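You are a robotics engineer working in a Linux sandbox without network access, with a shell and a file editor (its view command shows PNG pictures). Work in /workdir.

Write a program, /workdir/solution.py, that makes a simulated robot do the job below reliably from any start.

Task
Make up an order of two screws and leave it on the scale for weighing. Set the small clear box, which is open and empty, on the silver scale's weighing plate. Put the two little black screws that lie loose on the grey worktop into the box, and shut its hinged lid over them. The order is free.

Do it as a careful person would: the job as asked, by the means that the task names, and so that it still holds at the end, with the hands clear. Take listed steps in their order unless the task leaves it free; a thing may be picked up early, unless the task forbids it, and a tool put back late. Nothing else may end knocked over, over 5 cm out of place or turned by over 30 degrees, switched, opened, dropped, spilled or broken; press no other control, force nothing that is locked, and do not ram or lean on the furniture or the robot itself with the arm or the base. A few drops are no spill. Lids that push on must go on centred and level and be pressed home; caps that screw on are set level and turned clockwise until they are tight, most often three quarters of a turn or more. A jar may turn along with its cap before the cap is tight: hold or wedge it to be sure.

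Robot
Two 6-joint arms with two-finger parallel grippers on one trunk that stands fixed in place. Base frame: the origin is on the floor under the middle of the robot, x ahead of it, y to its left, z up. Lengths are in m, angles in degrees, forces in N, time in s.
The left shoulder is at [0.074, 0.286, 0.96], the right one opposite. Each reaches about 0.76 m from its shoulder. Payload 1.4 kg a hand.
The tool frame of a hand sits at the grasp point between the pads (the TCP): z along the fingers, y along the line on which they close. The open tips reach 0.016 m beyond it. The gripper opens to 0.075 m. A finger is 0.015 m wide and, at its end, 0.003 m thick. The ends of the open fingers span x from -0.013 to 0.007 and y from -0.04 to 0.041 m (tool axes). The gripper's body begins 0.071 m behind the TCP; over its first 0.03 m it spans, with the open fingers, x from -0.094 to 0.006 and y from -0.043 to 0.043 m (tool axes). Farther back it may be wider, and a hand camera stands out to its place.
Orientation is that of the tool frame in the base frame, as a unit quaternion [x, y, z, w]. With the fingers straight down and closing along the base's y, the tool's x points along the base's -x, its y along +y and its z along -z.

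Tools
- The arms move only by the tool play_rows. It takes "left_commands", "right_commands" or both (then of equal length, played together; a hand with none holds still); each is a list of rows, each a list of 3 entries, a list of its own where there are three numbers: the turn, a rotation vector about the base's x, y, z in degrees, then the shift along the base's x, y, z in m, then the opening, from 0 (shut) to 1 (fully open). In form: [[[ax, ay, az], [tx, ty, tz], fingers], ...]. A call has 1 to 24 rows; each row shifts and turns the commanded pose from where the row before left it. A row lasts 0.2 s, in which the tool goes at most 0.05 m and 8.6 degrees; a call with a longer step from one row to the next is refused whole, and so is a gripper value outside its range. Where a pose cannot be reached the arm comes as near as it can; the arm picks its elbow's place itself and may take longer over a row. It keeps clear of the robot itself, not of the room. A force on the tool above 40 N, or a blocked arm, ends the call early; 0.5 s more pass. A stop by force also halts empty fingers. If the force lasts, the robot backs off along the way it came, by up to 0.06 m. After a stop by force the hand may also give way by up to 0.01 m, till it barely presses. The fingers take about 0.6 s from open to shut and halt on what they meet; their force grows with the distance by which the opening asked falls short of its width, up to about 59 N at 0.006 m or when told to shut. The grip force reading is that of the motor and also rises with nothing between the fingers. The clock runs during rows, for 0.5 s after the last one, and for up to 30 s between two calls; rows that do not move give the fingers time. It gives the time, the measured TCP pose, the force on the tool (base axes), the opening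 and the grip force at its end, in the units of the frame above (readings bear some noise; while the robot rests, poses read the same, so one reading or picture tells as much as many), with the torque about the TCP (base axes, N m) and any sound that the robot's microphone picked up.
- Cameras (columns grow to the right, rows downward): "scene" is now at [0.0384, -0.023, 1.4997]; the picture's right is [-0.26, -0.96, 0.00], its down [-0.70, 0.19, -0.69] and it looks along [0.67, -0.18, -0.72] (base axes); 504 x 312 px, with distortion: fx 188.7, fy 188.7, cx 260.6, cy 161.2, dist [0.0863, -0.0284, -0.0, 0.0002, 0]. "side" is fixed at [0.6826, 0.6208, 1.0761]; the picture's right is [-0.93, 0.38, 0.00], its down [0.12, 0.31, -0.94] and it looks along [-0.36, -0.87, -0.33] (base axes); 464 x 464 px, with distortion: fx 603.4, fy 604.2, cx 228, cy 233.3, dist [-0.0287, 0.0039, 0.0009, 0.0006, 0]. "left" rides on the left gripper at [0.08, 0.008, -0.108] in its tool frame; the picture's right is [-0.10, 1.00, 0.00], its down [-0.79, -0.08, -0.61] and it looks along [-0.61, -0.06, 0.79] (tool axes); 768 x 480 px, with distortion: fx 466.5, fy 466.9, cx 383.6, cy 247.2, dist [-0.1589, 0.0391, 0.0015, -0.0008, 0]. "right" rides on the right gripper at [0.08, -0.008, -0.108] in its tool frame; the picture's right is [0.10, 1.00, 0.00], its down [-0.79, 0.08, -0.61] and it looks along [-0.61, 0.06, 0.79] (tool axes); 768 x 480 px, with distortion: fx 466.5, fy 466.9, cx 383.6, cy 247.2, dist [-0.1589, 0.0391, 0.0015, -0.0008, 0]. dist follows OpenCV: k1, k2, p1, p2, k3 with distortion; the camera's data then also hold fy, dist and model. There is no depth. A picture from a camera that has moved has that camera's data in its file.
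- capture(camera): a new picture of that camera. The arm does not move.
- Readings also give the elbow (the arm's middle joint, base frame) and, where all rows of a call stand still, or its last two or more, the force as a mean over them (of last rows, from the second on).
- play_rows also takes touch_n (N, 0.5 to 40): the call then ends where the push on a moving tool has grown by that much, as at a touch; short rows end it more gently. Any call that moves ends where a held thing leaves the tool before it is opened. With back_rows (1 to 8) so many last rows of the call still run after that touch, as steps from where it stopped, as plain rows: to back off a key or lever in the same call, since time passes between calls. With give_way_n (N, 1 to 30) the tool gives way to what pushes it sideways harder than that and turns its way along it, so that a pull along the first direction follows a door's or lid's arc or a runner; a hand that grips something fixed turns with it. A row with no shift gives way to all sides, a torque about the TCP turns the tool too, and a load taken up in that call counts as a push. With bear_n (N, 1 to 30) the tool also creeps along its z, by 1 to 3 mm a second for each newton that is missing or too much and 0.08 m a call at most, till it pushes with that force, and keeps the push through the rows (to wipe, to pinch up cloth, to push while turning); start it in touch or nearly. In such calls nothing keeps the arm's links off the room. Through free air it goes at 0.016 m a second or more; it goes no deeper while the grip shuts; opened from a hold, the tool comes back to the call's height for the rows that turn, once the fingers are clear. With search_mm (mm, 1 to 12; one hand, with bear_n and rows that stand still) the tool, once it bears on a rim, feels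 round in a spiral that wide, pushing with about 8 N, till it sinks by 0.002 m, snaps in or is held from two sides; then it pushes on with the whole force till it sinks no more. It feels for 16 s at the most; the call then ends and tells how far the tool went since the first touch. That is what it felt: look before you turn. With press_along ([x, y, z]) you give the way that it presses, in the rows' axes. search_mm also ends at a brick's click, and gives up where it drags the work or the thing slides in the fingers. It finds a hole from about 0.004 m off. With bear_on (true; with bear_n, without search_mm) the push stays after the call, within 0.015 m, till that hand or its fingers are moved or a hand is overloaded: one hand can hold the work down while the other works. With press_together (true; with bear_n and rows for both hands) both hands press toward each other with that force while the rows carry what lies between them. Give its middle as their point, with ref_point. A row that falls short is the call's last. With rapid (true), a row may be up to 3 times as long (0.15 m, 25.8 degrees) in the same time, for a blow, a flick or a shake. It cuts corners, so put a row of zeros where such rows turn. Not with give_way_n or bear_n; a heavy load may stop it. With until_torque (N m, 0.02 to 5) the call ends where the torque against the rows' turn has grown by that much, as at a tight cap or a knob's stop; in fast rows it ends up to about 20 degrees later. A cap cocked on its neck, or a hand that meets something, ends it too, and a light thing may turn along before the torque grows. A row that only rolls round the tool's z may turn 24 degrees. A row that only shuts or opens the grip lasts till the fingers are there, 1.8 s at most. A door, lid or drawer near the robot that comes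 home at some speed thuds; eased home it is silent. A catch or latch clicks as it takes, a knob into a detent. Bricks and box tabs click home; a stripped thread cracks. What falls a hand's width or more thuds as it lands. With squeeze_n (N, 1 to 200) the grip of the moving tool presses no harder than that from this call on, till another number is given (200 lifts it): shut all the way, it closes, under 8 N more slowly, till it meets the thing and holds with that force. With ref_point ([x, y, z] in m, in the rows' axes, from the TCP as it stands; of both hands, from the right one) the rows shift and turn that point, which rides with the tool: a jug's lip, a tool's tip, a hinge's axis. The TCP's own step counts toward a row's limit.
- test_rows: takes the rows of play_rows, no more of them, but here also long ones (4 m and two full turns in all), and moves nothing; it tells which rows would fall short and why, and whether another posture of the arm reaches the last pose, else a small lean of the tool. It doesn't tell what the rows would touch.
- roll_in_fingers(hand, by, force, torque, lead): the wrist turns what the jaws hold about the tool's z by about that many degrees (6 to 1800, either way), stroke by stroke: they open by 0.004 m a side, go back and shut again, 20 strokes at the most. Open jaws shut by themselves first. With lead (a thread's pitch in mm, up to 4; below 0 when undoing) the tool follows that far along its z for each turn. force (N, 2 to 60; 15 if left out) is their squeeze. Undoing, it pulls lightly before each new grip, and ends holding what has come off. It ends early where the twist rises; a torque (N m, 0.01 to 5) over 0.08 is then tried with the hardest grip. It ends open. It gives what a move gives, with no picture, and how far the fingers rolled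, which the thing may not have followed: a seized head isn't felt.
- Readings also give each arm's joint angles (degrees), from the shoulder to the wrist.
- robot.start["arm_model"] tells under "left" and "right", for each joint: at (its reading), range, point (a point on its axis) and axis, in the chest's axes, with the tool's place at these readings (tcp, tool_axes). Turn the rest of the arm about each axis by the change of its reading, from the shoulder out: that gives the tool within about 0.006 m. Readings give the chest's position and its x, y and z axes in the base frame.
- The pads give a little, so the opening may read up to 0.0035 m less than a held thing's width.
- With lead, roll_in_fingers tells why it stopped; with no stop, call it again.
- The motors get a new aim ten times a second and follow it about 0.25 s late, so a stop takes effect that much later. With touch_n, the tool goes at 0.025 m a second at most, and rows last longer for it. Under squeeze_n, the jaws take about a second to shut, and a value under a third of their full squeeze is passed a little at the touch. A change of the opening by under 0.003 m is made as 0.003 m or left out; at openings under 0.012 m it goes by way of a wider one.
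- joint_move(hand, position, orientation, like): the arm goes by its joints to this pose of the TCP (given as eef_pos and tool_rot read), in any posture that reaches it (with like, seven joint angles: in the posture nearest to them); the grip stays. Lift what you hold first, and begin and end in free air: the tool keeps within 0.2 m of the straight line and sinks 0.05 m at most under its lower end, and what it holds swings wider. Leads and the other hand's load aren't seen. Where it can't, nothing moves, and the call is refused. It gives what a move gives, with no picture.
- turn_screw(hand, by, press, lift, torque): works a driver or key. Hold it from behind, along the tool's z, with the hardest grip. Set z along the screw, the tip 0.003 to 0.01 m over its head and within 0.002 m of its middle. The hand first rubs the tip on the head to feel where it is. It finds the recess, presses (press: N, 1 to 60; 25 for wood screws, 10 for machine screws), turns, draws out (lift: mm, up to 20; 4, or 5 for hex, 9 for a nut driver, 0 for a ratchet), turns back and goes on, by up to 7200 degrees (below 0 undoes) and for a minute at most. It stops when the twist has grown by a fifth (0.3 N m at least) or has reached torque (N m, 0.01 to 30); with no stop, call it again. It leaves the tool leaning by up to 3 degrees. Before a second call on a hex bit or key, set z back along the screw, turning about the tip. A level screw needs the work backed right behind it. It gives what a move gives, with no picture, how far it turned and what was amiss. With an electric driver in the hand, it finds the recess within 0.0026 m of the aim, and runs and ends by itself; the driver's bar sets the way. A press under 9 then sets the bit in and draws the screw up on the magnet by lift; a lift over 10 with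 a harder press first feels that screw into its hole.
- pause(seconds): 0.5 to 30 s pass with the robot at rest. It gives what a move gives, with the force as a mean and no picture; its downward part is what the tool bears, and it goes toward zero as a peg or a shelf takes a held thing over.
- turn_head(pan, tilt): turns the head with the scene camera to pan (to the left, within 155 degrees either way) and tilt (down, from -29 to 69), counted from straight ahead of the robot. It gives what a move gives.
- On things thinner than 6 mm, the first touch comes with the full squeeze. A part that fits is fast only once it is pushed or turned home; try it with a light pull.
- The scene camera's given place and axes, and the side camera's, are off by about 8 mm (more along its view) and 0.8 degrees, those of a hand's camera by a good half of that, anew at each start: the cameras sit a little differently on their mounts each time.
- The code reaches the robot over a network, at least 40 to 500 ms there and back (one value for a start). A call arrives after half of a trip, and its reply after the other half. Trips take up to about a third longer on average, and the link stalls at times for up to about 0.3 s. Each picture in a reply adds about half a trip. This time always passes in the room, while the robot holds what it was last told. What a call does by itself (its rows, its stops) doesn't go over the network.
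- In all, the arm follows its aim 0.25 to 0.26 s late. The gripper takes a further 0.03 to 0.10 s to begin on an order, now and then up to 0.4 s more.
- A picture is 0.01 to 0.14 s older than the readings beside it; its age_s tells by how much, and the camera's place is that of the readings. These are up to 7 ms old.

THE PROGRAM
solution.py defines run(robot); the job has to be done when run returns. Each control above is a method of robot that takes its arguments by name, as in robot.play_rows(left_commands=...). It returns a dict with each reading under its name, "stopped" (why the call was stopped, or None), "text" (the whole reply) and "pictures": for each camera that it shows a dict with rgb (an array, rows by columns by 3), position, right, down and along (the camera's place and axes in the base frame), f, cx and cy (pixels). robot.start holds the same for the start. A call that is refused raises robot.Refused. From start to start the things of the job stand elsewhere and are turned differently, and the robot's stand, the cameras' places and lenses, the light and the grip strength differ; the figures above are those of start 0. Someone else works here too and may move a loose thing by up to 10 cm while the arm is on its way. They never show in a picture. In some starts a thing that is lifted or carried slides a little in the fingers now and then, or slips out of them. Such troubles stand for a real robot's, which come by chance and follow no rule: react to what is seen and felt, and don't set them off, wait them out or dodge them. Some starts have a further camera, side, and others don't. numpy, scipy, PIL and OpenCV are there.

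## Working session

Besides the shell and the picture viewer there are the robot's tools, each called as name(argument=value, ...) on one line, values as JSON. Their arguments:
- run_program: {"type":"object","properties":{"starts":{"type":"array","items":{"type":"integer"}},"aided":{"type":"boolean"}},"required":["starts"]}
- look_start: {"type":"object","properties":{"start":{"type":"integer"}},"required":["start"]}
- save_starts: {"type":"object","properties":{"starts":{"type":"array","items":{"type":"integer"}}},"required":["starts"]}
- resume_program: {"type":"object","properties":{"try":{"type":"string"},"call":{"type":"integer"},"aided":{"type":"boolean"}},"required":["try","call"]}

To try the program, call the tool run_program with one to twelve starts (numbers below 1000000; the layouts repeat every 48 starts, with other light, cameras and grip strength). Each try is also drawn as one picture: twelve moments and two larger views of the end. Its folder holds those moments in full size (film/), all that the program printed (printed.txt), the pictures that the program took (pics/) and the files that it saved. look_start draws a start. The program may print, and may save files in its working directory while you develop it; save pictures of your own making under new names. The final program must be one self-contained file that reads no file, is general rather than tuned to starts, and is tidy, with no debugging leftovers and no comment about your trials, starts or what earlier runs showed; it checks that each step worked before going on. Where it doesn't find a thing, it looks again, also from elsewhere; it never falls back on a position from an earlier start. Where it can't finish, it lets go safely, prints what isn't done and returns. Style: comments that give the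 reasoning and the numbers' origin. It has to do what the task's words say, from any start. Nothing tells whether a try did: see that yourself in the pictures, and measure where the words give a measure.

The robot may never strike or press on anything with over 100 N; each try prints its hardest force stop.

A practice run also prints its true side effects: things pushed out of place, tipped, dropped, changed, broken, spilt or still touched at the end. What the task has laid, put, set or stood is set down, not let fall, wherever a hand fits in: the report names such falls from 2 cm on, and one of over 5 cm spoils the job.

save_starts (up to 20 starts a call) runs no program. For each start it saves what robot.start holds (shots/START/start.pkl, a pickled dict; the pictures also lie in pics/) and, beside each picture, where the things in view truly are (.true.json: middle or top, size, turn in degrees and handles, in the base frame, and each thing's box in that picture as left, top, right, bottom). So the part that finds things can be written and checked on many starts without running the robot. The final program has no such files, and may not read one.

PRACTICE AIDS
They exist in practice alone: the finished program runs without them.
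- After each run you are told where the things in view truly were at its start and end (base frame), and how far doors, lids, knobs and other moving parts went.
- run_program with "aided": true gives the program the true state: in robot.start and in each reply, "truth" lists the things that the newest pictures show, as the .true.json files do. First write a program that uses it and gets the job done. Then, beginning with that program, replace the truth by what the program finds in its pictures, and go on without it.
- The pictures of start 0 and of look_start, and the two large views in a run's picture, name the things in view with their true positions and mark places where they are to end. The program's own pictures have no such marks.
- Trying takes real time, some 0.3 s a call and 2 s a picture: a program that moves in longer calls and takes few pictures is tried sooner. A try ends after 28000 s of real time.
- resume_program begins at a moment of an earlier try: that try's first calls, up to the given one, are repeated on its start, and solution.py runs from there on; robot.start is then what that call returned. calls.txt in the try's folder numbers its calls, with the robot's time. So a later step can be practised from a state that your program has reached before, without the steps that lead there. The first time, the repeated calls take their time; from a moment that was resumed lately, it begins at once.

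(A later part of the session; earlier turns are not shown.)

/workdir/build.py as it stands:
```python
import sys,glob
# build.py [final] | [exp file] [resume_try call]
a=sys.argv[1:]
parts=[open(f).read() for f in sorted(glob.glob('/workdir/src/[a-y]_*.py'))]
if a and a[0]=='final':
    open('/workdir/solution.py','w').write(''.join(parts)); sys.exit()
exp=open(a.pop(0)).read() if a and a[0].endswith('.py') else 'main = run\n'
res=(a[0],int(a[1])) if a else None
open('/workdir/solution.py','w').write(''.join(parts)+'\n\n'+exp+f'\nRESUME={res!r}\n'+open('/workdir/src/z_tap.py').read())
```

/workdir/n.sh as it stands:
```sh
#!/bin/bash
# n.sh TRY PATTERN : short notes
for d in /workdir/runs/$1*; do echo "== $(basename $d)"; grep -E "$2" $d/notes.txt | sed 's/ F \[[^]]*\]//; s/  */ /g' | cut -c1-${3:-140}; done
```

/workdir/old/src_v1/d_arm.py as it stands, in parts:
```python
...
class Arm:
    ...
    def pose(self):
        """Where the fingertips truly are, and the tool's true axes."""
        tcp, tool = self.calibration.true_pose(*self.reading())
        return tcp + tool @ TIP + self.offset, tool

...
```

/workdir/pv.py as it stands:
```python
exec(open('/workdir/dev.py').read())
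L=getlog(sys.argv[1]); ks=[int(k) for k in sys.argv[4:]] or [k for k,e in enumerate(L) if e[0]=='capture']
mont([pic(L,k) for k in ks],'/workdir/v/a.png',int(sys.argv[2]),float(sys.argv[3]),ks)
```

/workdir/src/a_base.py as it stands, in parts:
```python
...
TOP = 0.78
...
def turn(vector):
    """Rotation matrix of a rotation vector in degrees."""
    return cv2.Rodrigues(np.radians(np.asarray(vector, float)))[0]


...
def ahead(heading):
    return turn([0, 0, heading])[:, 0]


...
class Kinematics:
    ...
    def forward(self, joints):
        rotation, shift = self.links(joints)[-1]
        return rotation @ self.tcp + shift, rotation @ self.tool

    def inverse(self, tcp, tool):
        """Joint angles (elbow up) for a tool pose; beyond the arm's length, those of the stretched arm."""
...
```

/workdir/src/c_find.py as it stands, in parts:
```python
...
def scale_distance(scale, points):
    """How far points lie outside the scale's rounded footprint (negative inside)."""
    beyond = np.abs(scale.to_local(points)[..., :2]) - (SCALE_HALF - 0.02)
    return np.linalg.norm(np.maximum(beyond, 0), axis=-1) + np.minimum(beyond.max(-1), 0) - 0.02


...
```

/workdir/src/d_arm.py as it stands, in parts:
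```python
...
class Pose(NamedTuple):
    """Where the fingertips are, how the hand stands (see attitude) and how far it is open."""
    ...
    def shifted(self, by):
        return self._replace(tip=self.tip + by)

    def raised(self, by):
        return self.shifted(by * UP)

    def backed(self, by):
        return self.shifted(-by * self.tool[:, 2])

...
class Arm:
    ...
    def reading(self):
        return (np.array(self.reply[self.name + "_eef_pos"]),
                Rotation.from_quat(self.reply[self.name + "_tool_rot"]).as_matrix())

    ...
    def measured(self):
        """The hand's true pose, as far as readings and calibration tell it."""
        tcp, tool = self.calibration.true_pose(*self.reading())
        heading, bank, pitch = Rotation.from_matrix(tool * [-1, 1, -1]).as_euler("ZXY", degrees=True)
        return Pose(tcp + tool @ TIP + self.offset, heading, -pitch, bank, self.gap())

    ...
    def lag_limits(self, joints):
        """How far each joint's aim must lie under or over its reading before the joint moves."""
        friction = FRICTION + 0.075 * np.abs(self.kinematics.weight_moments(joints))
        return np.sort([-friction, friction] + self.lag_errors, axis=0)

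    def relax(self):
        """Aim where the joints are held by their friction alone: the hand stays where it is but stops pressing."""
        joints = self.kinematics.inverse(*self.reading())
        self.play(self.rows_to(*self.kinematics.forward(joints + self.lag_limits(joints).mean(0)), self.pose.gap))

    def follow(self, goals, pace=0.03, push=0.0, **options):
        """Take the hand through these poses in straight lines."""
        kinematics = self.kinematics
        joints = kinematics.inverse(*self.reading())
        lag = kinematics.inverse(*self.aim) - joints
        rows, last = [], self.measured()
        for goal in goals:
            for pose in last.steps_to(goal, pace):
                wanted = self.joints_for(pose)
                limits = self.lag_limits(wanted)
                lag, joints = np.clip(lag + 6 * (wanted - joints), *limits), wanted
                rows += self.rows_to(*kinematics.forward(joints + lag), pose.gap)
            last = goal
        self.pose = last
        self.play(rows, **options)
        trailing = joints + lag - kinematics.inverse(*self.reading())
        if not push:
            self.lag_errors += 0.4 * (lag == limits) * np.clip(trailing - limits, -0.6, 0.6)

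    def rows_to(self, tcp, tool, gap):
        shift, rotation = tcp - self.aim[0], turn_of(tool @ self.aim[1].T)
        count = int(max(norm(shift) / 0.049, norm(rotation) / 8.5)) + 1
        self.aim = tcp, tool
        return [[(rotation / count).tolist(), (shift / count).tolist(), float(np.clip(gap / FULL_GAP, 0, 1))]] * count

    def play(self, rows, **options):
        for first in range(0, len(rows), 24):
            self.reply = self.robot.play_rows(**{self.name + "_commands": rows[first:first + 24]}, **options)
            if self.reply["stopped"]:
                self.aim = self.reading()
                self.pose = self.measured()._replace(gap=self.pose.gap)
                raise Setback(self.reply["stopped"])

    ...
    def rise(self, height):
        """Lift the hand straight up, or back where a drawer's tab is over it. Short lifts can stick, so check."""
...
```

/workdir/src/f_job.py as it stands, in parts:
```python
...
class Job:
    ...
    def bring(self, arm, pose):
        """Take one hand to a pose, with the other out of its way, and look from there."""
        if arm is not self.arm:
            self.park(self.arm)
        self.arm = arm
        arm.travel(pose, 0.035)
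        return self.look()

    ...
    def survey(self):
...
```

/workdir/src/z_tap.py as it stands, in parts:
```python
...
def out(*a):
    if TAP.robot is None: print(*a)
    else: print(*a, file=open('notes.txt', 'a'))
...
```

run_program(starts=[66,93])

```text
start 66: the program ran to its end; ended at 373 s after 269 calls; force stops 0; side effects: none; picture: runs/028_start66/film.png
truly, at the start (base frame, m): clear screw box middle [0.536, -0.184, 0.785], turned 41.0 degrees; kitchen scale pan top [0.617, 0.082, 0.798], turned -135.0 degrees; motor screw middle [0.451, 0.088, 0.783], turned 51.0 degrees; screw box top [0.536, -0.184, 0.784], turned 41.0 degrees; motor screw middle [0.644, 0.242, 0.783], turned 110.0 degrees; screw box lid middle [0.515, -0.159, 0.8], turned to 150.0 degrees (shut 0.0, open 150.0); kitchen scale tare button middle [0.504, 0.117, 0.799], slid to -0.0 (shut 0.0, open 0.002); kitchen scale middle [0.604, 0.095, 0.789], turned -135.0 degrees
truly, at the end (base frame, m): clear screw box middle [0.536, -0.184, 0.785], turned 41.0 degrees; kitchen scale pan top [0.617, 0.082, 0.798], turned -135.0 degrees; motor screw middle [0.451, 0.088, 0.783], turned 51.0 degrees; screw box top [0.536, -0.184, 0.784], turned 41.0 degrees; motor screw middle [0.717, 0.19, 0.782], turned 131.0 degrees; screw box lid middle [0.515, -0.159, 0.8], turned to 150.0 degrees (shut 0.0, open 150.0); kitchen scale tare button middle [0.504, 0.117, 0.799], slid to -0.0 (shut 0.0, open 0.002); kitchen scale middle [0.604, 0.095, 0.789], turned -135.0 degrees; top drawer middle [0.616, 0.035, 0.668], slid to 0.0 (shut 0.0, open 0.365); second drawer middle [0.616, 0.035, 0.55], slid to 0.0 (shut 0.0, open 0.365); small servo middle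 [0.78, -0.064, 0.806], turned -125.0 degrees; top right parts cabinet drawer middle [0.657, -0.213, 1.015], slid to 0.0 (shut 0.0, open 0.125); middle right parts cabinet drawer middle [0.657, -0.213, 0.917], slid to 0.0 (shut 0.0, open 0.125); small servo middle [0.849, 0.005, 0.806], turned -125.0 degrees; small servo middle [0.712, -0.132, 0.806], turned -125.0 degrees; bottom second parts cabinet drawer middle [0.795, -0.075, 0.82], slid to 0.0 (shut 0.0, open 0.125)
truly, parts that move: screw box lid turns from 0 (shut) to 150 (open) degrees: 150 at the start, 150 to 150 on the way, 150 at the end; kitchen scale tare button slides from 0 (shut) to 2 (open) mm: -0 at the start, -0 to -0 on the way, -0 at the end; top right parts cabinet drawer slides from 0 (shut) to 125 (open) mm: 0 at the start, 0 to 0 on the way, 0 at the end; middle right parts cabinet drawer slides from 0 (shut) to 125 (open) mm: 0 at the start, 0 to 0 on the way, 0 at the end; bottom right parts cabinet drawer slides from 0 (shut) to 125 (open) mm: 0 at the start, 0 to 0 on the way, 0 at the end; top third parts cabinet drawer slides from 0 (shut) to 125 (open) mm: 0 at the start, 0 to 0 on the way, 0 at the end; middle third parts cabinet drawer slides from 0 (shut) to 125 (open) mm: 0 at the start, 0 to 0 on the way, 0 at the end; bottom third parts cabinet drawer slides from 0 (shut) to 125 (open) mm: 0 at the start, 0 to 0 on the way, 0 at the end

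start 93: the program ran to its end; ended at 436 s after 270 calls; force stops 0; side effects: none; picture: runs/028_start93/film.png
truly, at the start (base frame, m): clear screw box middle [0.534, -0.24, 0.785], turned 32.0 degrees; kitchen scale pan top [0.636, -0.057, 0.798], turned -135.0 degrees; motor screw middle [0.369, -0.122, 0.783], turned 6.0 degrees; screw box top [0.534, -0.24, 0.784], turned 32.0 degrees; motor screw middle [0.707, 0.19, 0.783], turned 55.0 degrees; screw box lid middle [0.517, -0.212, 0.8], turned to 150.0 degrees (shut 0.0, open 150.0); kitchen scale tare button middle [0.524, -0.022, 0.799], slid to -0.0 (shut 0.0, open 0.002); top right parts cabinet drawer middle [0.657, -0.283, 1.015], slid to 0.0 (shut 0.0, open 0.125); middle right parts cabinet drawer middle [0.657, -0.283, 0.917], slid to 0.0 (shut 0.0, open 0.125); bottom right parts cabinet drawer middle [0.657, -0.283, 0.82], slid to 0.0 (shut 0.0, open 0.125); kitchen scale middle [0.624, -0.044, 0.789], turned -135.0 degrees; top third parts cabinet drawer middle [0.726, -0.215, 1.015], slid to 0.0 (shut 0.0, open 0.125); middle third parts cabinet drawer middle [0.726, -0.215, 0.917], slid to 0.0 (shut 0.0, open 0.125); bottom third parts cabinet drawer middle [0.726, -0.215, 0.82], slid to 0.0 (shut 0.0, open 0.125)
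truly, at the end (base frame, m): clear screw box middle [0.534, -0.24, 0.785], turned 32.0 degrees; kitchen scale pan top [0.636, -0.057, 0.798], turned -135.0 degrees; motor screw middle [0.369, -0.122, 0.783], turned 6.0 degrees; screw box top [0.534, -0.24, 0.784], turned 32.0 degrees; motor screw middle [0.707, 0.19, 0.783], turned 55.0 degrees; screw box lid middle [0.517, -0.212, 0.8], turned to 150.0 degrees (shut 0.0, open 150.0); kitchen scale tare button middle [0.524, -0.022, 0.799], slid to -0.0 (shut 0.0, open 0.002); kitchen scale middle [0.624, -0.044, 0.789], turned -135.0 degrees; top drawer middle [0.616, -0.036, 0.668], slid to 0.0 (shut 0.0, open 0.365); second drawer middle [0.616, -0.036, 0.55], slid to 0.0 (shut 0.0, open 0.365); top right parts cabinet drawer middle [0.657, -0.283, 1.015], slid to 0.0 (shut 0.0, open 0.125); middle right parts cabinet drawer middle [0.657, -0.283, 0.917], slid to 0.0 (shut 0.0, open 0.125); bottom right parts cabinet drawer middle [0.657, -0.283, 0.82], slid to 0.0 (shut 0.0, open 0.125); small servo middle [0.78, -0.135, 0.806], turned -125.0 degrees; small servo middle [0.712, -0.203, 0.806], turned -125.0 degrees; bottom second parts cabinet drawer middle [0.795, -0.146, 0.82], slid to 0.0 (shut 0.0, open 0.125)
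truly, parts that move: screw box lid turns from 0 (shut) to 150 (open) degrees: 150 at the start, 150 to 150 on the way, 150 at the end; kitchen scale tare button slides from 0 (shut) to 2 (open) mm: -0 at the start, -0 to -0 on the way, -0 at the end; top right parts cabinet drawer slides from 0 (shut) to 125 (open) mm: 0 at the start, 0 to 0 on the way, 0 at the end; middle right parts cabinet drawer slides from 0 (shut) to 125 (open) mm: 0 at the start, 0 to 0 on the way, 0 at the end; bottom right parts cabinet drawer slides from 0 (shut) to 125 (open) mm: 0 at the start, 0 to 0 on the way, 0 at the end; top third parts cabinet drawer slides from 0 (shut) to 125 (open) mm: 0 at the start, 0 to 0 on the way, 0 at the end; middle third parts cabinet drawer slides from 0 (shut) to 125 (open) mm: 0 at the start, 0 to 0 on the way, 0 at the end; bottom third parts cabinet drawer slides from 0 (shut) to 125 (open) mm: 0 at the start, 0 to 0 on the way, 0 at the end
```

```bash
cd /workdir && ./n.sh 028 '^(T|POSE|#[0-9]+ !!)' 170
```

```text
== 028_start66
POSE 0.565 28 [0.6 0.2 0.8] 0.010091999999999709
T A 1.5,-1.7,1.6(-0.1,0.3) -1.0,-0.3,2.0(-0.3,1.1) -0.3,2.3,2.0(-0.0,1.3) 0.6,0.9,1.7(-0.5,0.5) shut [1.3 0.3 0.3]
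T A 0.7,0.0,3.0(0.7,1.9) 1.3,-0.1,3.6(1.8,2.6) 0.2,1.0,2.1(-0.1,1.3) -0.3,1.5,2.3(0.3,1.4) shut [ 1.1 -0.7 0.8]
T B 0.5,0.5,2.5(0.5,1.3) 1.7,0.8,1.8(0.2,0.7) -1.1,0.2,1.8(-0.1,1.0) 0.2,0.7,2.1(0.3,1.0) shut [ 1.1 -2. 0.8]
T B -1.1,-0.9,2.1(-0.2,1.2) 2.2,0.0,2.6(0.9,1.9) -0.8,0.3,1.9(-0.1,0.7) -0.5,0.4,2.3(0.3,1.3) shut [ 1.1 0.2 -0.2]
T C 0.8,0.6,1.8(0.1,1.0) 1.3,0.3,2.0(0.3,0.8) -0.7,-0.7,2.2(-0.2,1.1) -0.3,2.4,1.9(-0.6,1.0) shut [ 0.4 -0.3 0.3]
T C -0.3,-0.3,1.9(-0.3,0.9) 1.2,0.6,2.3(0.2,1.2) -1.1,-1.7,1.9(0.3,0.9) 0.6,0.6,1.9(-0.5,0.7) shut [0.8 0.1 0.4]
T D 0.8,-0.0,2.1(-0.1,1.0) 0.9,-0.7,1.8(0.3,0.9) -0.2,-0.3,3.8(1.2,2.7) -0.1,0.6,1.8(0.3,1.2) shut [ 0. 0. -0.1]
T D -1.7,1.0,1.9(-0.8,0.9) 1.7,0.2,2.0(0.3,0.9) -0.1,-0.8,1.6(0.1,0.6) 0.8,0.6,1.9(-0.2,1.0) shut [1.5 0.5 0.3]
POSE 0.64 45 [0.7 0.2 0.8] 14.779494404242353
T A 0.2,-2.5,1.5(0.3,1.3) 1.4,-0.5,1.7(0.2,1.2) 0.5,1.1,1.8(0.5,1.2) -1.3,0.4,1.4(0.1,0.9) shut [-0.1 -0.2 -0.1]
T A 0.4,0.3,1.4(-0.1,1.0) 1.2,-2.0,1.7(0.6,1.3) -1.0,-0.2,1.2(0.1,0.6) -0.1,0.4,1.5(0.1,1.0) shut [0.4 0.9 0.2]
T B 2.2,-0.3,1.6(0.9,1.4) -1.2,-1.8,1.4(0.3,1.2) 0.3,-0.5,2.4(0.3,1.7) -0.4,0.4,2.2(-0.3,1.6) shut [ 1.4 -0.3 1.8]
T B 1.2,-1.6,1.6(-0.7,0.8) -1.4,-0.3,1.7(-0.3,1.2) 1.1,-0.1,1.6(0.2,0.9) -0.1,-0.4,1.9(-0.1,1.4) shut [ 0.2 0.8 -0.4]
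T C 1.0,-1.4,2.6(0.5,2.4) -0.5,-0.6,1.8(0.5,0.9) -1.6,0.4,1.6(0.1,1.4) 0.8,2.0,1.6(-0.1,1.5) shut [-0. -0.3 -0.3]
T C 0.4,-0.8,1.5(-0.1,0.7) -0.2,1.5,1.9(-0.1,1.5) 0.0,-4.7,1.5(0.3,0.9) -0.1,2.9,1.8(0.3,1.3) shut [ 0. -1.9 0.7]
T D 0.6,-1.1,1.0(-0.2,0.4) 0.8,0.2,1.4(0.0,0.9) 0.7,-0.4,1.4(0.0,0.7) 0.3,1.1,1.9(0.0,1.2) shut [-0. -0.1 -0.2]
T D 1.6,-0.5,1.5(0.5,1.0) 0.6,0.6,1.1(0.0,0.6) -0.9,-2.2,1.3(0.2,0.8) 0.5,0.6,1.6(0.2,1.2) shut [-0. -0.5 -0. ]
POSE 0.45 5 [0.5 0.2 0.8] 0.010091999999999709
T A 1.3,-0.1,1.1(-0.1,0.7) -0.8,-0.9,0.9(0.2,0.9) -1.6,1.4,0.8(-0.2,0.9) 2.2,-0.2,0.8(-0.0,0.4) shut [ 1.3 -0.7 -0.6]
T A -0.9,0.6,0.7(0.3,0.7) 2.5,-0.4,1.2(0.5,1.0) -2.6,-0.1,0.6(-0.2,0.6) 1.7,0.6,0.8(0.2,0.7) shut [-0. 0.1 -0.2]
T B -1.0,0.0,0.6(-0.3,0.8) 1.8,0.4,0.8(0.2,0.8) -0.1,-1.4,0.6(-0.0,0.7) 1.7,-0.9,0.9(-0.2,0.7) shut [2.9 0.3 1.2]
T B -0.1,0.5,0.8(-0.0,0.6) 2.0,-2.9,1.3(0.1,0.8) 1.0,3.4,0.7(-0.5,0.5) -2.1,-2.5,1.2(-0.6,1.0) shut [ 1.7 -0.3 0.1]
T C 0.9,1.6,0.9(0.2,0.6) 2.1,-2.6,3.3(1.3,3.0) -0.2,1.7,0.4(-0.3,0.5) -0.3,-1.8,1.2(0.6,1.2) shut [0.2 0.1 0.1]
T C 0.4,0.6,1.1(-0.0,0.8) 3.2,-0.9,1.7(1.2,1.5) 1.9,0.4,2.6(1.5,2.4) -0.6,-2.2,1.6(0.3,0.9) shut [ 2.2 -0.1 0.2]
T D 1.4,-0.8,2.6(0.7,2.1) 1.5,-0.4,3.3(1.6,2.8) 2.7,0.2,2.9(2.2,2.4) -1.0,1.6,2.6(0.4,2.2) shut [ 1.7 -0.3 -0.3]
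T D 2.8,-1.3,2.1(0.7,1.6) 2.3,1.9,2.9(1.5,2.9) 1.8,-2.8,2.3(2.3,2.2) -0.4,2.1,2.3(1.4,2.3) shut [ 1.1 -0.4 -0.1]
== 028_start93
POSE 0.565 28 [0.6 0.1 0.8] 0.010091999999999709
T A -1.3,-1.6,2.5(0.0,0.7) -0.5,-0.7,2.3(-0.6,0.6) 3.1,-0.1,2.5(0.4,0.7) -0.0,0.1,5.4(1.4,3.7) shut [ 0.4 -0.4 0.2]
T A -0.6,-0.2,2.6(-0.5,0.9) -1.0,0.3,2.3(-0.2,0.7) 1.9,-0.8,2.4(0.3,0.6) -1.7,0.4,2.8(-0.1,0.9) shut [ 0.5 0.1 -0.2]
T B -1.1,-0.7,2.5(-0.2,0.9) -0.0,-1.2,2.4(-0.4,0.5) -0.2,1.3,2.6(-0.3,0.9) 2.6,-0.1,5.1(1.8,3.2) shut [ 1.3 -1.5 1.3]
T B 2.8,0.5,5.2(1.3,3.2) -2.7,-0.8,2.5(-0.2,0.7) -0.5,-0.7,3.6(0.1,1.6) -1.6,-0.1,2.8(-0.8,1.0) shut [ 1.2 0.3 -0.3]
T C 2.0,1.1,4.7(1.4,2.8) -1.4,-0.0,3.7(-0.3,1.8) 1.3,-2.0,2.9(1.1,1.0) -2.6,-0.7,2.8(-0.7,1.0) shut [ 1.5 -0.7 0.5]
T C 0.9,-1.4,4.4(0.4,2.6) -2.4,-1.8,2.5(0.0,0.8) 2.0,0.4,3.0(0.6,1.4) -1.3,1.7,3.0(0.2,1.2) shut [ 0.7 -0.6 1.7]
T D 0.1,-1.9,3.6(0.8,1.8) -0.8,-1.3,2.2(-0.3,0.6) 0.5,-0.9,4.0(1.0,2.5) 0.3,-1.4,2.4(-0.9,0.6) shut [ 1.4 -0.1 0.6]
T D -0.0,-0.8,2.4(-0.6,0.7) 2.3,-1.5,5.6(2.4,3.8) -1.9,0.6,2.3(-0.6,0.5) 1.0,-2.0,5.1(1.6,3.2) shut [ 0.1 0. -0.1]
POSE 0.64 45 [0.7 0.1 0.8] 0.010091999999999709
T A 1.1,-1.8,3.0(1.7,2.8) -0.1,0.7,0.6(0.7,0.7) -0.6,-1.0,0.6(0.1,0.7) -0.0,0.4,0.7(0.4,0.9) shut [0.4 0.2 0. ]
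T A 1.1,-2.7,0.4(0.2,0.4) -2.9,0.5,0.6(-0.0,0.7) -0.2,1.3,0.7(0.2,0.5) 1.1,1.1,0.7(0.5,0.9) shut [ 0.8 -0.6 0.4]
T B 0.3,0.7,0.6(0.4,0.7) -1.0,-2.3,0.6(-0.1,0.7) -0.1,-1.3,0.8(0.2,0.6) -0.6,-0.3,0.7(-0.3,0.8) shut [ 1.1 -1.2 1.3]
T B 1.5,-1.7,2.5(0.7,2.6) -1.6,0.2,0.8(0.1,1.4) -0.2,0.4,0.3(0.2,0.2) 0.4,0.8,1.2(-0.1,0.8) shut [-0.2 -0.2 -0.3]
T C 0.9,-1.0,1.3(0.6,0.8) -0.7,-0.7,1.1(0.3,0.6) 0.1,-2.0,0.8(0.3,1.0) -1.0,0.1,0.7(-0.3,0.9) shut [ 1.1 -0.4 0.9]
T C -1.7,-2.5,0.3(-0.4,0.3) 0.2,-0.9,0.8(-0.4,1.2) -1.5,-0.4,0.8(-1.0,1.0) 1.1,-0.4,0.8(-0.0,0.7) shut [ 0.1 0.9 -0.2]
T D -1.3,-3.3,0.6(0.0,0.6) 1.4,-1.7,0.4(0.5,0.3) -0.1,-1.7,0.4(-0.2,0.7) -0.3,0.2,0.1(-0.7,0.2) shut [1.6 0.2 1.7]
T D 1.5,-2.5,0.2(-0.0,0.1) -0.4,-1.5,0.5(0.0,0.8) -0.2,-1.8,0.0(-0.0,-0.0) 1.2,0.6,2.1(1.4,1.9) shut [-0.4 -0.8 -0.6]
POSE 0.45 5 [0.5 0.1 0.8] 0.010091999999999709
T A -0.3,0.4,-3.5(-0.0,0.4) 0.5,-1.3,-0.8(0.3,2.2) 0.8,0.0,-3.1(-0.3,-1.6) -0.9,-0.2,-2.5(0.2,1.6) shut [ 1.3 -0.4 -0. ]
T A -0.9,-0.8,-2.7(-1.0,0.6) -1.1,-0.8,-1.6(-1.6,0.7) 2.2,0.6,-2.2(0.5,0.5) 0.3,0.2,-2.0(1.1,1.9) shut [ 0.3 -0.2 0. ]
T B -0.8,-2.8,-2.8(0.3,0.4) 0.8,-2.3,-2.2(-0.1,1.2) 0.5,0.6,-2.3(1.0,2.1) -0.3,-0.0,-1.8(0.9,2.8) shut [ 1.3 -0.5 -0.8]
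T B 1.6,-3.7,-1.5(1.6,2.3) 1.6,-0.5,-0.7(2.2,3.4) 0.5,1.1,-2.5(2.2,2.4) -1.1,0.2,-2.4(1.1,0.7) shut [ 0.2 -0.2 0.1]
T C 1.7,-2.9,-1.0(0.9,1.8) -1.2,-0.7,-2.3(-0.0,0.9) 1.1,0.1,-2.4(1.2,1.9) 1.0,-1.1,-1.9(1.3,2.0) shut [ 1.7 -0.6 -0.2]
T C -0.3,-3.7,-4.2(1.1,1.9) 2.4,-2.1,-2.3(1.8,1.3) -1.4,-0.9,-2.0(0.1,1.5) -0.2,2.3,-3.5(0.8,1.0) shut [-0.4 0.1 -0.1]
T D 2.4,-2.1,-0.3(1.0,1.8) -1.7,0.5,-3.7(0.6,1.8) 2.6,-1.5,-2.3(3.5,2.6) -0.8,0.1,-1.6(-0.5,0.7) shut [ 2.4 -0.5 -0. ]
T D 0.3,-2.5,-2.6(0.9,1.3) -0.3,-1.3,-2.5(0.0,0.9) -0.4,-1.9,-3.5(-0.5,0.4) 1.5,1.7,-0.8(0.4,1.5) shut [ 0. -0. -0.1]
```

```bash
cd /workdir && grep -B1 -A0 POSE runs/028_start93/notes.txt | cut -c1-120; python3 - <<'EOF'
s=open('src/d_arm.py').read()
a=s.index('    def relax(self):'); b=s.index('    def follow(self')
s=s[:a]+'''    def relax(self, share=0.7):
        """Aim no farther off than the joints' friction holds: the hand stays where it is but stops pressing."""
        joints = self.kinematics.inverse(*self.reading())
        limits = self.lag_limits(joints)
        lag = np.clip(self.kinematics.inverse(*self.aim) - joints, *(share * limits + (1 - share) * limits.mean(0)))
        self.play(self.rows_to(*self.kinematics.forward(joints + lag), self.pose.gap))

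'''+s[b:]
open('src/d_arm.py','w').write(s)
EOF
cat > exp/h2.py <<'EOF'
def main(robot):
    rng = np.random.default_rng(1)
    j = Job(robot); j.survey(); room = j.room; arm = j.arms[1]
    for dist, lean in ((0.565, 28), (0.63, 45), (0.5, 12)):
        for b in np.arange(-20, 20, 2):
            p = np.r_[(arm.shoulder + dist * ahead(b))[:2], TOP]
            if scale_distance(room.scale, p) > 0.06: break
        base = Pose(p, b + 10, lean, gap=0.024)
        j.bring(arm, base.backed(0.035)); arm.follow([base.raised(0.008)], 0.008)
        R = turn([0, 0, base.heading]); res = {}
        for trial in range(6):
            for share in (None, 1.0, 0.5):
                grip = base.shifted(R @ [rng.uniform(-0.002, 0.002), rng.uniform(-0.002, 0.002), 0])
                arm.follow([grip.raised(0.006), grip.raised(-0.002)], 0.003, push=True)
                m0 = (arm.measured().tip - grip.tip) @ R * 1000
                if share: arm.relax(share)
                m = (arm.measured().tip - grip.tip) @ R * 1000
                arm.grip(0.011, squeeze_n=4); m2 = (arm.measured().tip - grip.tip) @ R * 1000
                arm.grip(0.024, squeeze_n=200)
                res.setdefault(share, []).append(np.r_[m0, m - m0, m2 - m])
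        np.set_printoptions(precision=1)
        for share, r in res.items(): out('T', lean, share, 'mean', np.mean(r, 0), 'sd', np.std(r, 0))
        arm.rise(TOP + 0.04)
EOF
python3 build.py exp/h2.py
```

```text
#17 look l 232 [-0.6  0.9  1.5] 
POSE 0.565 28 [0.6 0.1 0.8] 0.010091999999999709
--
#101 look l 208 [-2.3 -0.8  0.9] 
POSE 0.64 45 [0.7 0.1 0.8] 0.010091999999999709
--
#187 look l 126 [-0.7  0.2  0.5] 
POSE 0.45 5 [0.5 0.1 0.8] 0.010091999999999709
```

run_program(starts=[66,50])

```text
start 66: the program ran to its end; ended at 303 s after 225 calls; force stops 0; side effects: none; picture: runs/029_start66/film.png
truly, at the start (base frame, m): clear screw box middle [0.536, -0.184, 0.785], turned 41.0 degrees; kitchen scale pan top [0.617, 0.082, 0.798], turned -135.0 degrees; motor screw middle [0.451, 0.088, 0.783], turned 51.0 degrees; screw box top [0.536, -0.184, 0.784], turned 41.0 degrees; motor screw middle [0.644, 0.242, 0.783], turned 110.0 degrees; screw box lid middle [0.515, -0.159, 0.8], turned to 150.0 degrees (shut 0.0, open 150.0); kitchen scale tare button middle [0.504, 0.117, 0.799], slid to -0.0 (shut 0.0, open 0.002); kitchen scale middle [0.604, 0.095, 0.789], turned -135.0 degrees
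truly, at the end (base frame, m): clear screw box middle [0.536, -0.184, 0.785], turned 41.0 degrees; kitchen scale pan top [0.617, 0.082, 0.798], turned -135.0 degrees; motor screw middle [0.451, 0.088, 0.783], turned 51.0 degrees; screw box top [0.536, -0.184, 0.784], turned 41.0 degrees; motor screw middle [0.644, 0.242, 0.783], turned 110.0 degrees; screw box lid middle [0.515, -0.159, 0.8], turned to 150.0 degrees (shut 0.0, open 150.0); kitchen scale tare button middle [0.504, 0.117, 0.799], slid to -0.0 (shut 0.0, open 0.002); kitchen scale middle [0.604, 0.095, 0.789], turned -135.0 degrees; top drawer middle [0.616, 0.035, 0.668], slid to 0.0 (shut 0.0, open 0.365); second drawer middle [0.616, 0.035, 0.55], slid to 0.0 (shut 0.0, open 0.365); steel parts dish middle [0.951, 0.322, 0.767], turned -135.0 degrees; top right parts cabinet drawer middle [0.657, -0.213, 1.015], slid to 0.0 (shut 0.0, open 0.125); middle right parts cabinet drawer middle [0.657, -0.213, 0.917], slid to 0.0 (shut 0.0, open 0.125); small servo middle [0.849, 0.005, 0.806], turned -125.0 degrees; sprung minus contact middle [0.896, 0.517, 0.776], slid to -0.0 (shut 0.0, open 0.005); bottom left parts cabinet drawer middle [0.863, -0.007, 0.82], slid to 0.0 (shut 0.0, open 0.125)
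truly, parts that move: screw box lid turns from 0 (shut) to 150 (open) degrees: 150 at the start, 150 to 150 on the way, 150 at the end; kitchen scale tare button slides from 0 (shut) to 2 (open) mm: -0 at the start, -0 to -0 on the way, -0 at the end; top right parts cabinet drawer slides from 0 (shut) to 125 (open) mm: 0 at the start, 0 to 0 on the way, 0 at the end; middle right parts cabinet drawer slides from 0 (shut) to 125 (open) mm: 0 at the start, 0 to 0 on the way, 0 at the end; bottom right parts cabinet drawer slides from 0 (shut) to 125 (open) mm: 0 at the start, 0 to 0 on the way, 0 at the end; top third parts cabinet drawer slides from 0 (shut) to 125 (open) mm: 0 at the start, 0 to 0 on the way, 0 at the end; middle third parts cabinet drawer slides from 0 (shut) to 125 (open) mm: 0 at the start, 0 to 0 on the way, 0 at the end; bottom third parts cabinet drawer slides from 0 (shut) to 125 (open) mm: 0 at the start, 0 to 0 on the way, 0 at the end

start 50: the program crashed; ended at 29 s after 16 calls; force stops 0; side effects: cab drawer9 is still touched; picture: runs/029_start50/film.png
truly, at the start (base frame, m): clear screw box middle [0.553, -0.19, 0.785], turned 24.0 degrees; kitchen scale pan top [0.478, 0.082, 0.798], turned -90.0 degrees; motor screw middle [0.428, -0.153, 0.783], turned -141.0 degrees; screw box top [0.553, -0.19, 0.784], turned 24.0 degrees; motor screw middle [0.382, 0.199, 0.783], turned -141.0 degrees; screw box lid middle [0.54, -0.161, 0.8], turned to 150.0 degrees (shut 0.0, open 150.0); kitchen scale tare button middle [0.374, 0.027, 0.799], slid to -0.0 (shut 0.0, open 0.002); kitchen scale middle [0.46, 0.082, 0.789], turned -90.0 degrees; top drawer middle [0.511, 0.01, 0.668], slid to 0.0 (shut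 0.0, open 0.365); top right parts cabinet drawer middle [0.715, -0.136, 1.015], slid to 0.0 (shut 0.0, open 0.125); middle right parts cabinet drawer middle [0.715, -0.136, 0.917], slid to 0.0 (shut 0.0, open 0.125); bottom right parts cabinet drawer middle [0.715, -0.136, 0.82], slid to 0.0 (shut 0.0, open 0.125); top third parts cabinet drawer middle [0.715, -0.039, 1.015], slid to 0.0 (shut 0.0, open 0.125); middle third parts cabinet drawer middle [0.715, -0.039, 0.917], slid to 0.0 (shut 0.0, open 0.125); top second parts cabinet drawer middle [0.715, 0.058, 1.015], slid to 0.0 (shut 0.0, open 0.125); middle second parts cabinet drawer middle [0.715, 0.058, 0.917], slid to 0.0 (shut 0.0, open 0.125)
truly, at the end (base frame, m): clear screw box middle [0.553, -0.19, 0.785], turned 24.0 degrees; kitchen scale pan top [0.478, 0.082, 0.798], turned -90.0 degrees; motor screw middle [0.428, -0.153, 0.783], turned -141.0 degrees; screw box top [0.553, -0.19, 0.784], turned 24.0 degrees; motor screw middle [0.382, 0.199, 0.783], turned -141.0 degrees; screw box lid middle [0.54, -0.161, 0.8], turned to 150.0 degrees (shut 0.0, open 150.0); motor screw middle [0.688, 0.155, 0.892], turned -70.0 degrees; small servo middle [0.697, 0.153, 0.806], turned -80.0 degrees; kitchen scale middle [0.46, 0.082, 0.789], turned -90.0 degrees; bottom left parts cabinet drawer middle [0.715, 0.155, 0.82], slid to 0.0 (shut 0.0, open 0.125); motor screw middle [0.713, 0.155, 0.892], turned -70.0 degrees; middle left parts cabinet drawer middle [0.715, 0.155, 0.917], slid to -0.0 (shut 0.0, open 0.125); small servo middle [0.697, 0.056, 0.806], turned -80.0 degrees; bottom second parts cabinet drawer middle [0.715, 0.058, 0.82], slid to 0.0 (shut 0.0, open 0.125); middle second parts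 cabinet drawer middle [0.715, 0.058, 0.917], slid to 0.0 (shut 0.0, open 0.125); desk lamp switch middle [0.746, 0.347, 0.772], slid to -0.0 (shut 0.0, open 0.002)
truly, parts that move: screw box lid turns from 0 (shut) to 150 (open) degrees: 150 at the start, 150 to 150 on the way, 150 at the end; kitchen scale tare button slides from 0 (shut) to 2 (open) mm: -0 at the start, -0 to -0 on the way, -0 at the end; top drawer slides from 0 (shut) to 365 (open) mm: 0 at the start, 0 to 0 on the way, 0 at the end; top right parts cabinet drawer slides from 0 (shut) to 125 (open) mm: 0 at the start, 0 to 0 on the way, 0 at the end; middle right parts cabinet drawer slides from 0 (shut) to 125 (open) mm: 0 at the start, 0 to 0 on the way, 0 at the end; bottom right parts cabinet drawer slides from 0 (shut) to 125 (open) mm: 0 at the start, 0 to 0 on the way, 0 at the end; top third parts cabinet drawer slides from 0 (shut) to 125 (open) mm: 0 at the start, 0 to 0 on the way, 0 at the end; middle third parts cabinet drawer slides from 0 (shut) to 125 (open) mm: 0 at the start, 0 to 0 on the way, 0 at the end
Traceback (most recent call last):
  File "solution.py", line 1587, in run
    try: main(tap)
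         ~~~~^^^^^
  File "solution.py", line 1513, in main
    j.bring(arm, base.backed(0.035)); arm.follow([base.raised(0.008)], 0.008)
    ~~~~~~~^^^^^^^^^^^^^^^^^^^^^^^^^
  File "solution.py", line 1189, in bring
    arm.travel(pose, 0.035)
    ~~~~~~~~~~^^^^^^^^^^^^^
  File "solution.py", line 922, in travel
    self.follow([self.cleared(pose, needed) for pose in start.steps_to(goal, 0.02)], pace)
    ~~~~~~~~~~~^^^^^^^^^^^^^^^^^^^^^^^^^^^^^^^^^^^^^^^^^^^^^^^^^^^^^^^^^^^^^^^^^^^^^^^^^^^
  File "solution.py", line 878, in follow
    self.play(rows, **options)
    ~~~~~~~~~^^^^^^^^^^^^^^^^^
  File "solution.py", line 895, in play
    raise Setback(self.reply["stopped"])
<run_path>.Setback: stopped in row 19 (left hand): the arm was blocked (forearm on something outside); the commanded pose is now the measured one
```

```bash
cd /workdir && ./n.sh 029 '^(T|POSE|#[0-9]+ (!!|look))' 170
```

```text
== 029_start50
#16 !! stopped in row 19 (left hand): the arm was blocked (forearm on something outside); the commanded pose is now the measured one
== 029_start66
#17 look l 144 [-0.1 0.1 0.7] 
T 28 None mean [ 0.2 -0.5 0.4 0. 0. 0. 0.2 1. 0. ] sd [0.8 0.2 0.2 0. 0. 0. 0.3 0.4 0.2]
T 28 1.0 mean [ 0.4 -0.4 0.3 -0.1 0.1 0.1 0.2 0.2 -0.1] sd [0.9 0.6 0.2 0.2 0.3 0.1 0.2 0.7 0.2]
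T 28 0.5 mean [-0.2 0.1 0.2 -0. 0. 0.4 0.5 0.2 0.2] sd [0.4 0.6 0.1 0.2 0.3 0.1 0.8 0.1 0.3]
#87 look l 187 [-1.3 -1.1 0.5] 
T 45 None mean [ 1.7 -0.6 -0.9 0. 0. 0. 0.5 0.6 0. ] sd [0.8 0.8 0.1 0. 0. 0. 0.2 0.3 0.2]
T 45 1.0 mean [ 2. -0.1 -0.8 0.1 -0.1 0.1 0.7 0.2 -0.1] sd [0.6 0.4 0.2 0.2 0.3 0.2 0.5 0.4 0.2]
T 45 0.5 mean [ 1.1 -1.3 -1. 0.3 -0. 0.8 0.2 0.2 -0.2] sd [1.3 1.3 0.1 0.3 0.4 0.5 0.3 0.3 0.2]
#157 look l 68 [-0.2 -1.2 0.4] 
T 12 None mean [ 2.7 -0.6 -2.8 0. 0. 0. -0.8 0.3 -2.4] sd [0.9 0.4 1.4 0. 0. 0. 1.2 0.6 1.7]
T 12 1.0 mean [ 2.4 -0.8 -3.6 1.8 -0.1 0.1 0.9 -0.3 0.4] sd [1.1 0.8 1.9 2. 0.3 1.2 1.7 0.4 1.1]
T 12 0.5 mean [ 2.3 -0.5 -3. 1.9 -0.2 0.6 0.7 -0.2 0.3] sd [1.1 0.6 2. 1. 0.2 0.7 0.7 0.5 0.6]
```

```bash
cd /workdir && python3 pv.py 027_start93 2 0.8 51 58 68 70; tail -5 runs/027_start93/notes.txt; sed -n 55,70p runs/027_start93/calls.txt | cut -c1-100
```

```text
#86 inside 
#89 look r 692 [ 0.1 -0.8  1.1] 
#89 inside 
#91 look r 541 [-0.3 -0.5  1.1] 
#91 inside 
55 111.5 s play_rows
56 112.5 s play_rows
57 114.3 s play_rows
58 114.5 s capture
59 117.3 s play_rows
60 118.3 s play_rows
61 120.2 s play_rows
62 121.3 s play_rows
63 122.5 s play_rows
64 123.7 s play_rows
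65 125.0 s play_rows
66 126.0 s play_rows
67 130.3 s play_rows
68 130.5 s capture
69 133.9 s play_rows
70 134.1 s capture
```

View /workdir/v/a.png

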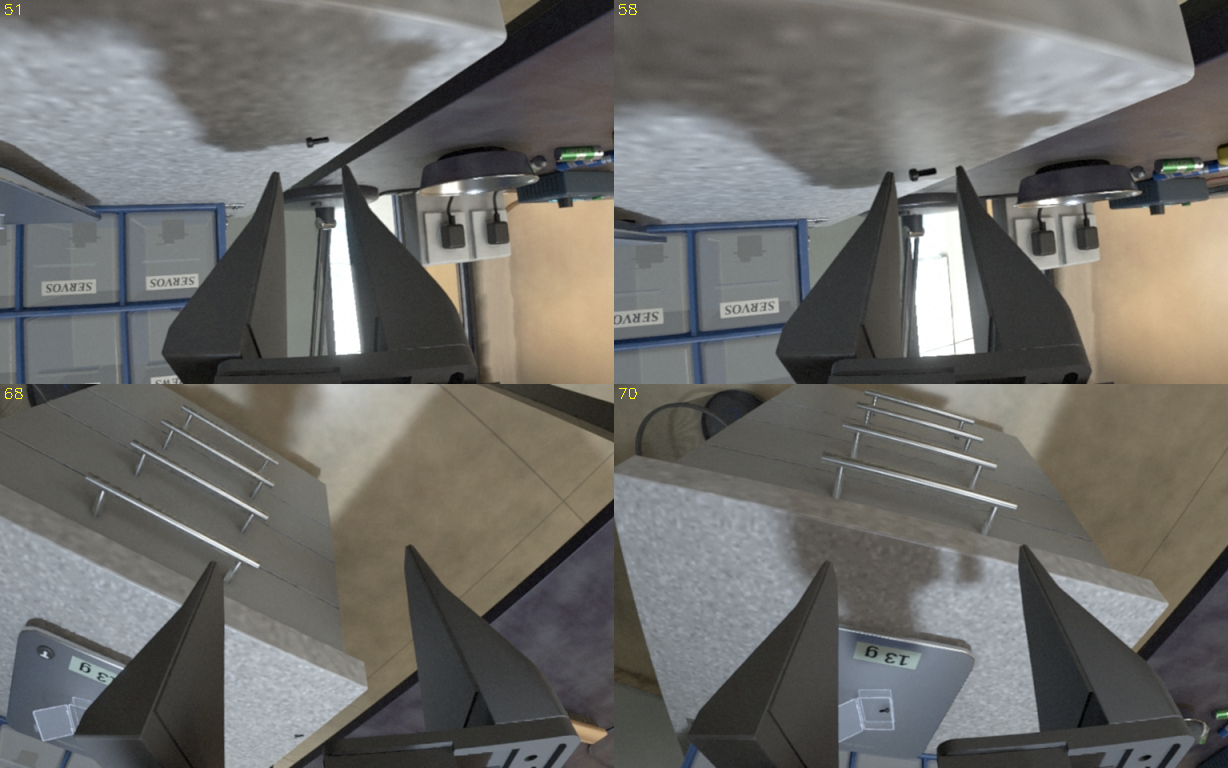

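```bash
cd /workdir && python3 - <<'EOF'
s=open('src/d_arm.py').read()
a=s.index('    def relax(self'); b=s.index('    def follow(self')
open('src/d_arm.py','w').write(s[:a]+s[b:])
EOF
cat t17.py; cat t6.py | head -30; python3 t17.py | tail -30
```

```text
exec(open('/workdir/t6.py').read().split("if __name__=='__main__':\n  for")[0])
from collections import Counter
C=Counter()
for n in range(48):
    st=pickle.load(open(f'/workdir/shots/{n}/start.pkl','rb')); room=Room(); arms=[Arm(Fake(st),h,room) for h in('right','left')]
    room.scale,box,scr,room.cabinet=layout(n)
    for s in scr:
        P=plan_screw(arms,s)
        if not P.arm: print(n,'NONE',s.point,s.yaw); continue
        C[P.pose.lean,P.goal]+=1
        if not P.goal or P.pose.lean>28 or P.cost>6: print(n,s.point[:2],s.yaw,P.arm.name,round(P.cost,1),P.pose.lean,P.goal,round(wrap(P.pose.heading-s.yaw+90*P.goal,180)),room.before_cabinet(s.point[None]))
print(sorted(C.items()))
exec(open('/workdir/t5.py').read().split("if __name__")[0])
def layout(n):
    T=truth(n); g=lambda k:[t for t in T if t['name']==k]
    sc=g('kitchen scale')[0]; scale=Place(*sc['centre'][:2],PLATE,sc['yaw']+90)
    b=g('clear screw box')[0]; box=Place(*b['centre'][:2],TOP,b['yaw'])
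    scr=[Place(*t['centre'][:2],TOP,t['yaw']) for t in g('motor screw') if t['centre'][2]<0.79]
    inw=scale.axes[:,0]; d=max(scale.point@inw+0.115,box.point@inw+0.045)
    if abs(scale.yaw)<1: d=min(x for x in (0.645,0.695,0.745) if x>=d)
    for t in T:
        if 'cabinet drawer' in t['name']: d=np.array(t['centre'])[:2]@inw[:2]-0.07
        if t['name']=='top drawer' and abs(scale.yaw)<1: d=t['centre'][0]+0.134
    d={18:0.545,45:0.595,7:0.745}.get(n,d)
    return scale,box,scr,Place(*(inw*d)[:2],TOP,scale.yaw)
if __name__=='__main__':
  for n in (map(int,sys.argv[1:]) if sys.argv[1:] else range(48)):
    st=pickle.load(open(f'/workdir/shots/{n}/start.pkl','rb')); room=Room(); arms=[Arm(Fake(st),h,room) for h in('right','left')]
    room.scale,box,scr,room.cabinet=layout(n); t=time.time(); room.box=box
    S=plan_stand(arms,room.scale,box); dt=time.time()-t
    if S.goal is None: print(n,'NO STAND'); continue
    C=plan_carry(plan_grips(arms,box),box,S.goal); F=plan_fold(arms,S.goal); D=[plan_reach([a],S.goal.point,0.013) for a in arms]
    f=lambda P:f"{P.arm.name[0]} h{P.pose.heading:.0f} l{P.pose.lean} c{P.cost:.1f}" if P.arm else 'NONE'
    out=f"{n} {dt:.0f}s off{((room.scale.to_local(S.goal.point)-PAN_MIDDLE)[:2]*1000).round().astype(int)} y{S.goal.yaw:.0f} carry {f(C)} {'L' if C.goal>0.01 else ''} fold {f(F)} drop {[p.pose and p.pose.lean for p in D]}"
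    room.box=S.goal
    for s in scr:
        P=plan_screw(arms,s); out+=f" | {f(P)}"+(f" a{wrap(P.pose.heading-s.yaw+90*P.goal,180):.0f} {'' if P.goal else 'ACROSS'}" if P.arm else '')
    print(out,flush=True)
7 [0.66 0.2 ] -104.0 left 3.9 34 True 0 [0.07]
31 [ 0.62 -0.12] -99.0 right 4.3 34 True 5 [0.06]
41 [0.63 0.25] 170.0 left 12.2 40 False 10 [0.05]
45 [0.71 0.19] 55.0 left 5.9 45 True 0 [0.21]
[((5, True), 72), ((12, True), 5), ((20, True), 7), ((28, True), 5), ((34, True), 2), ((40, False), 1), ((45, True), 1)]
```

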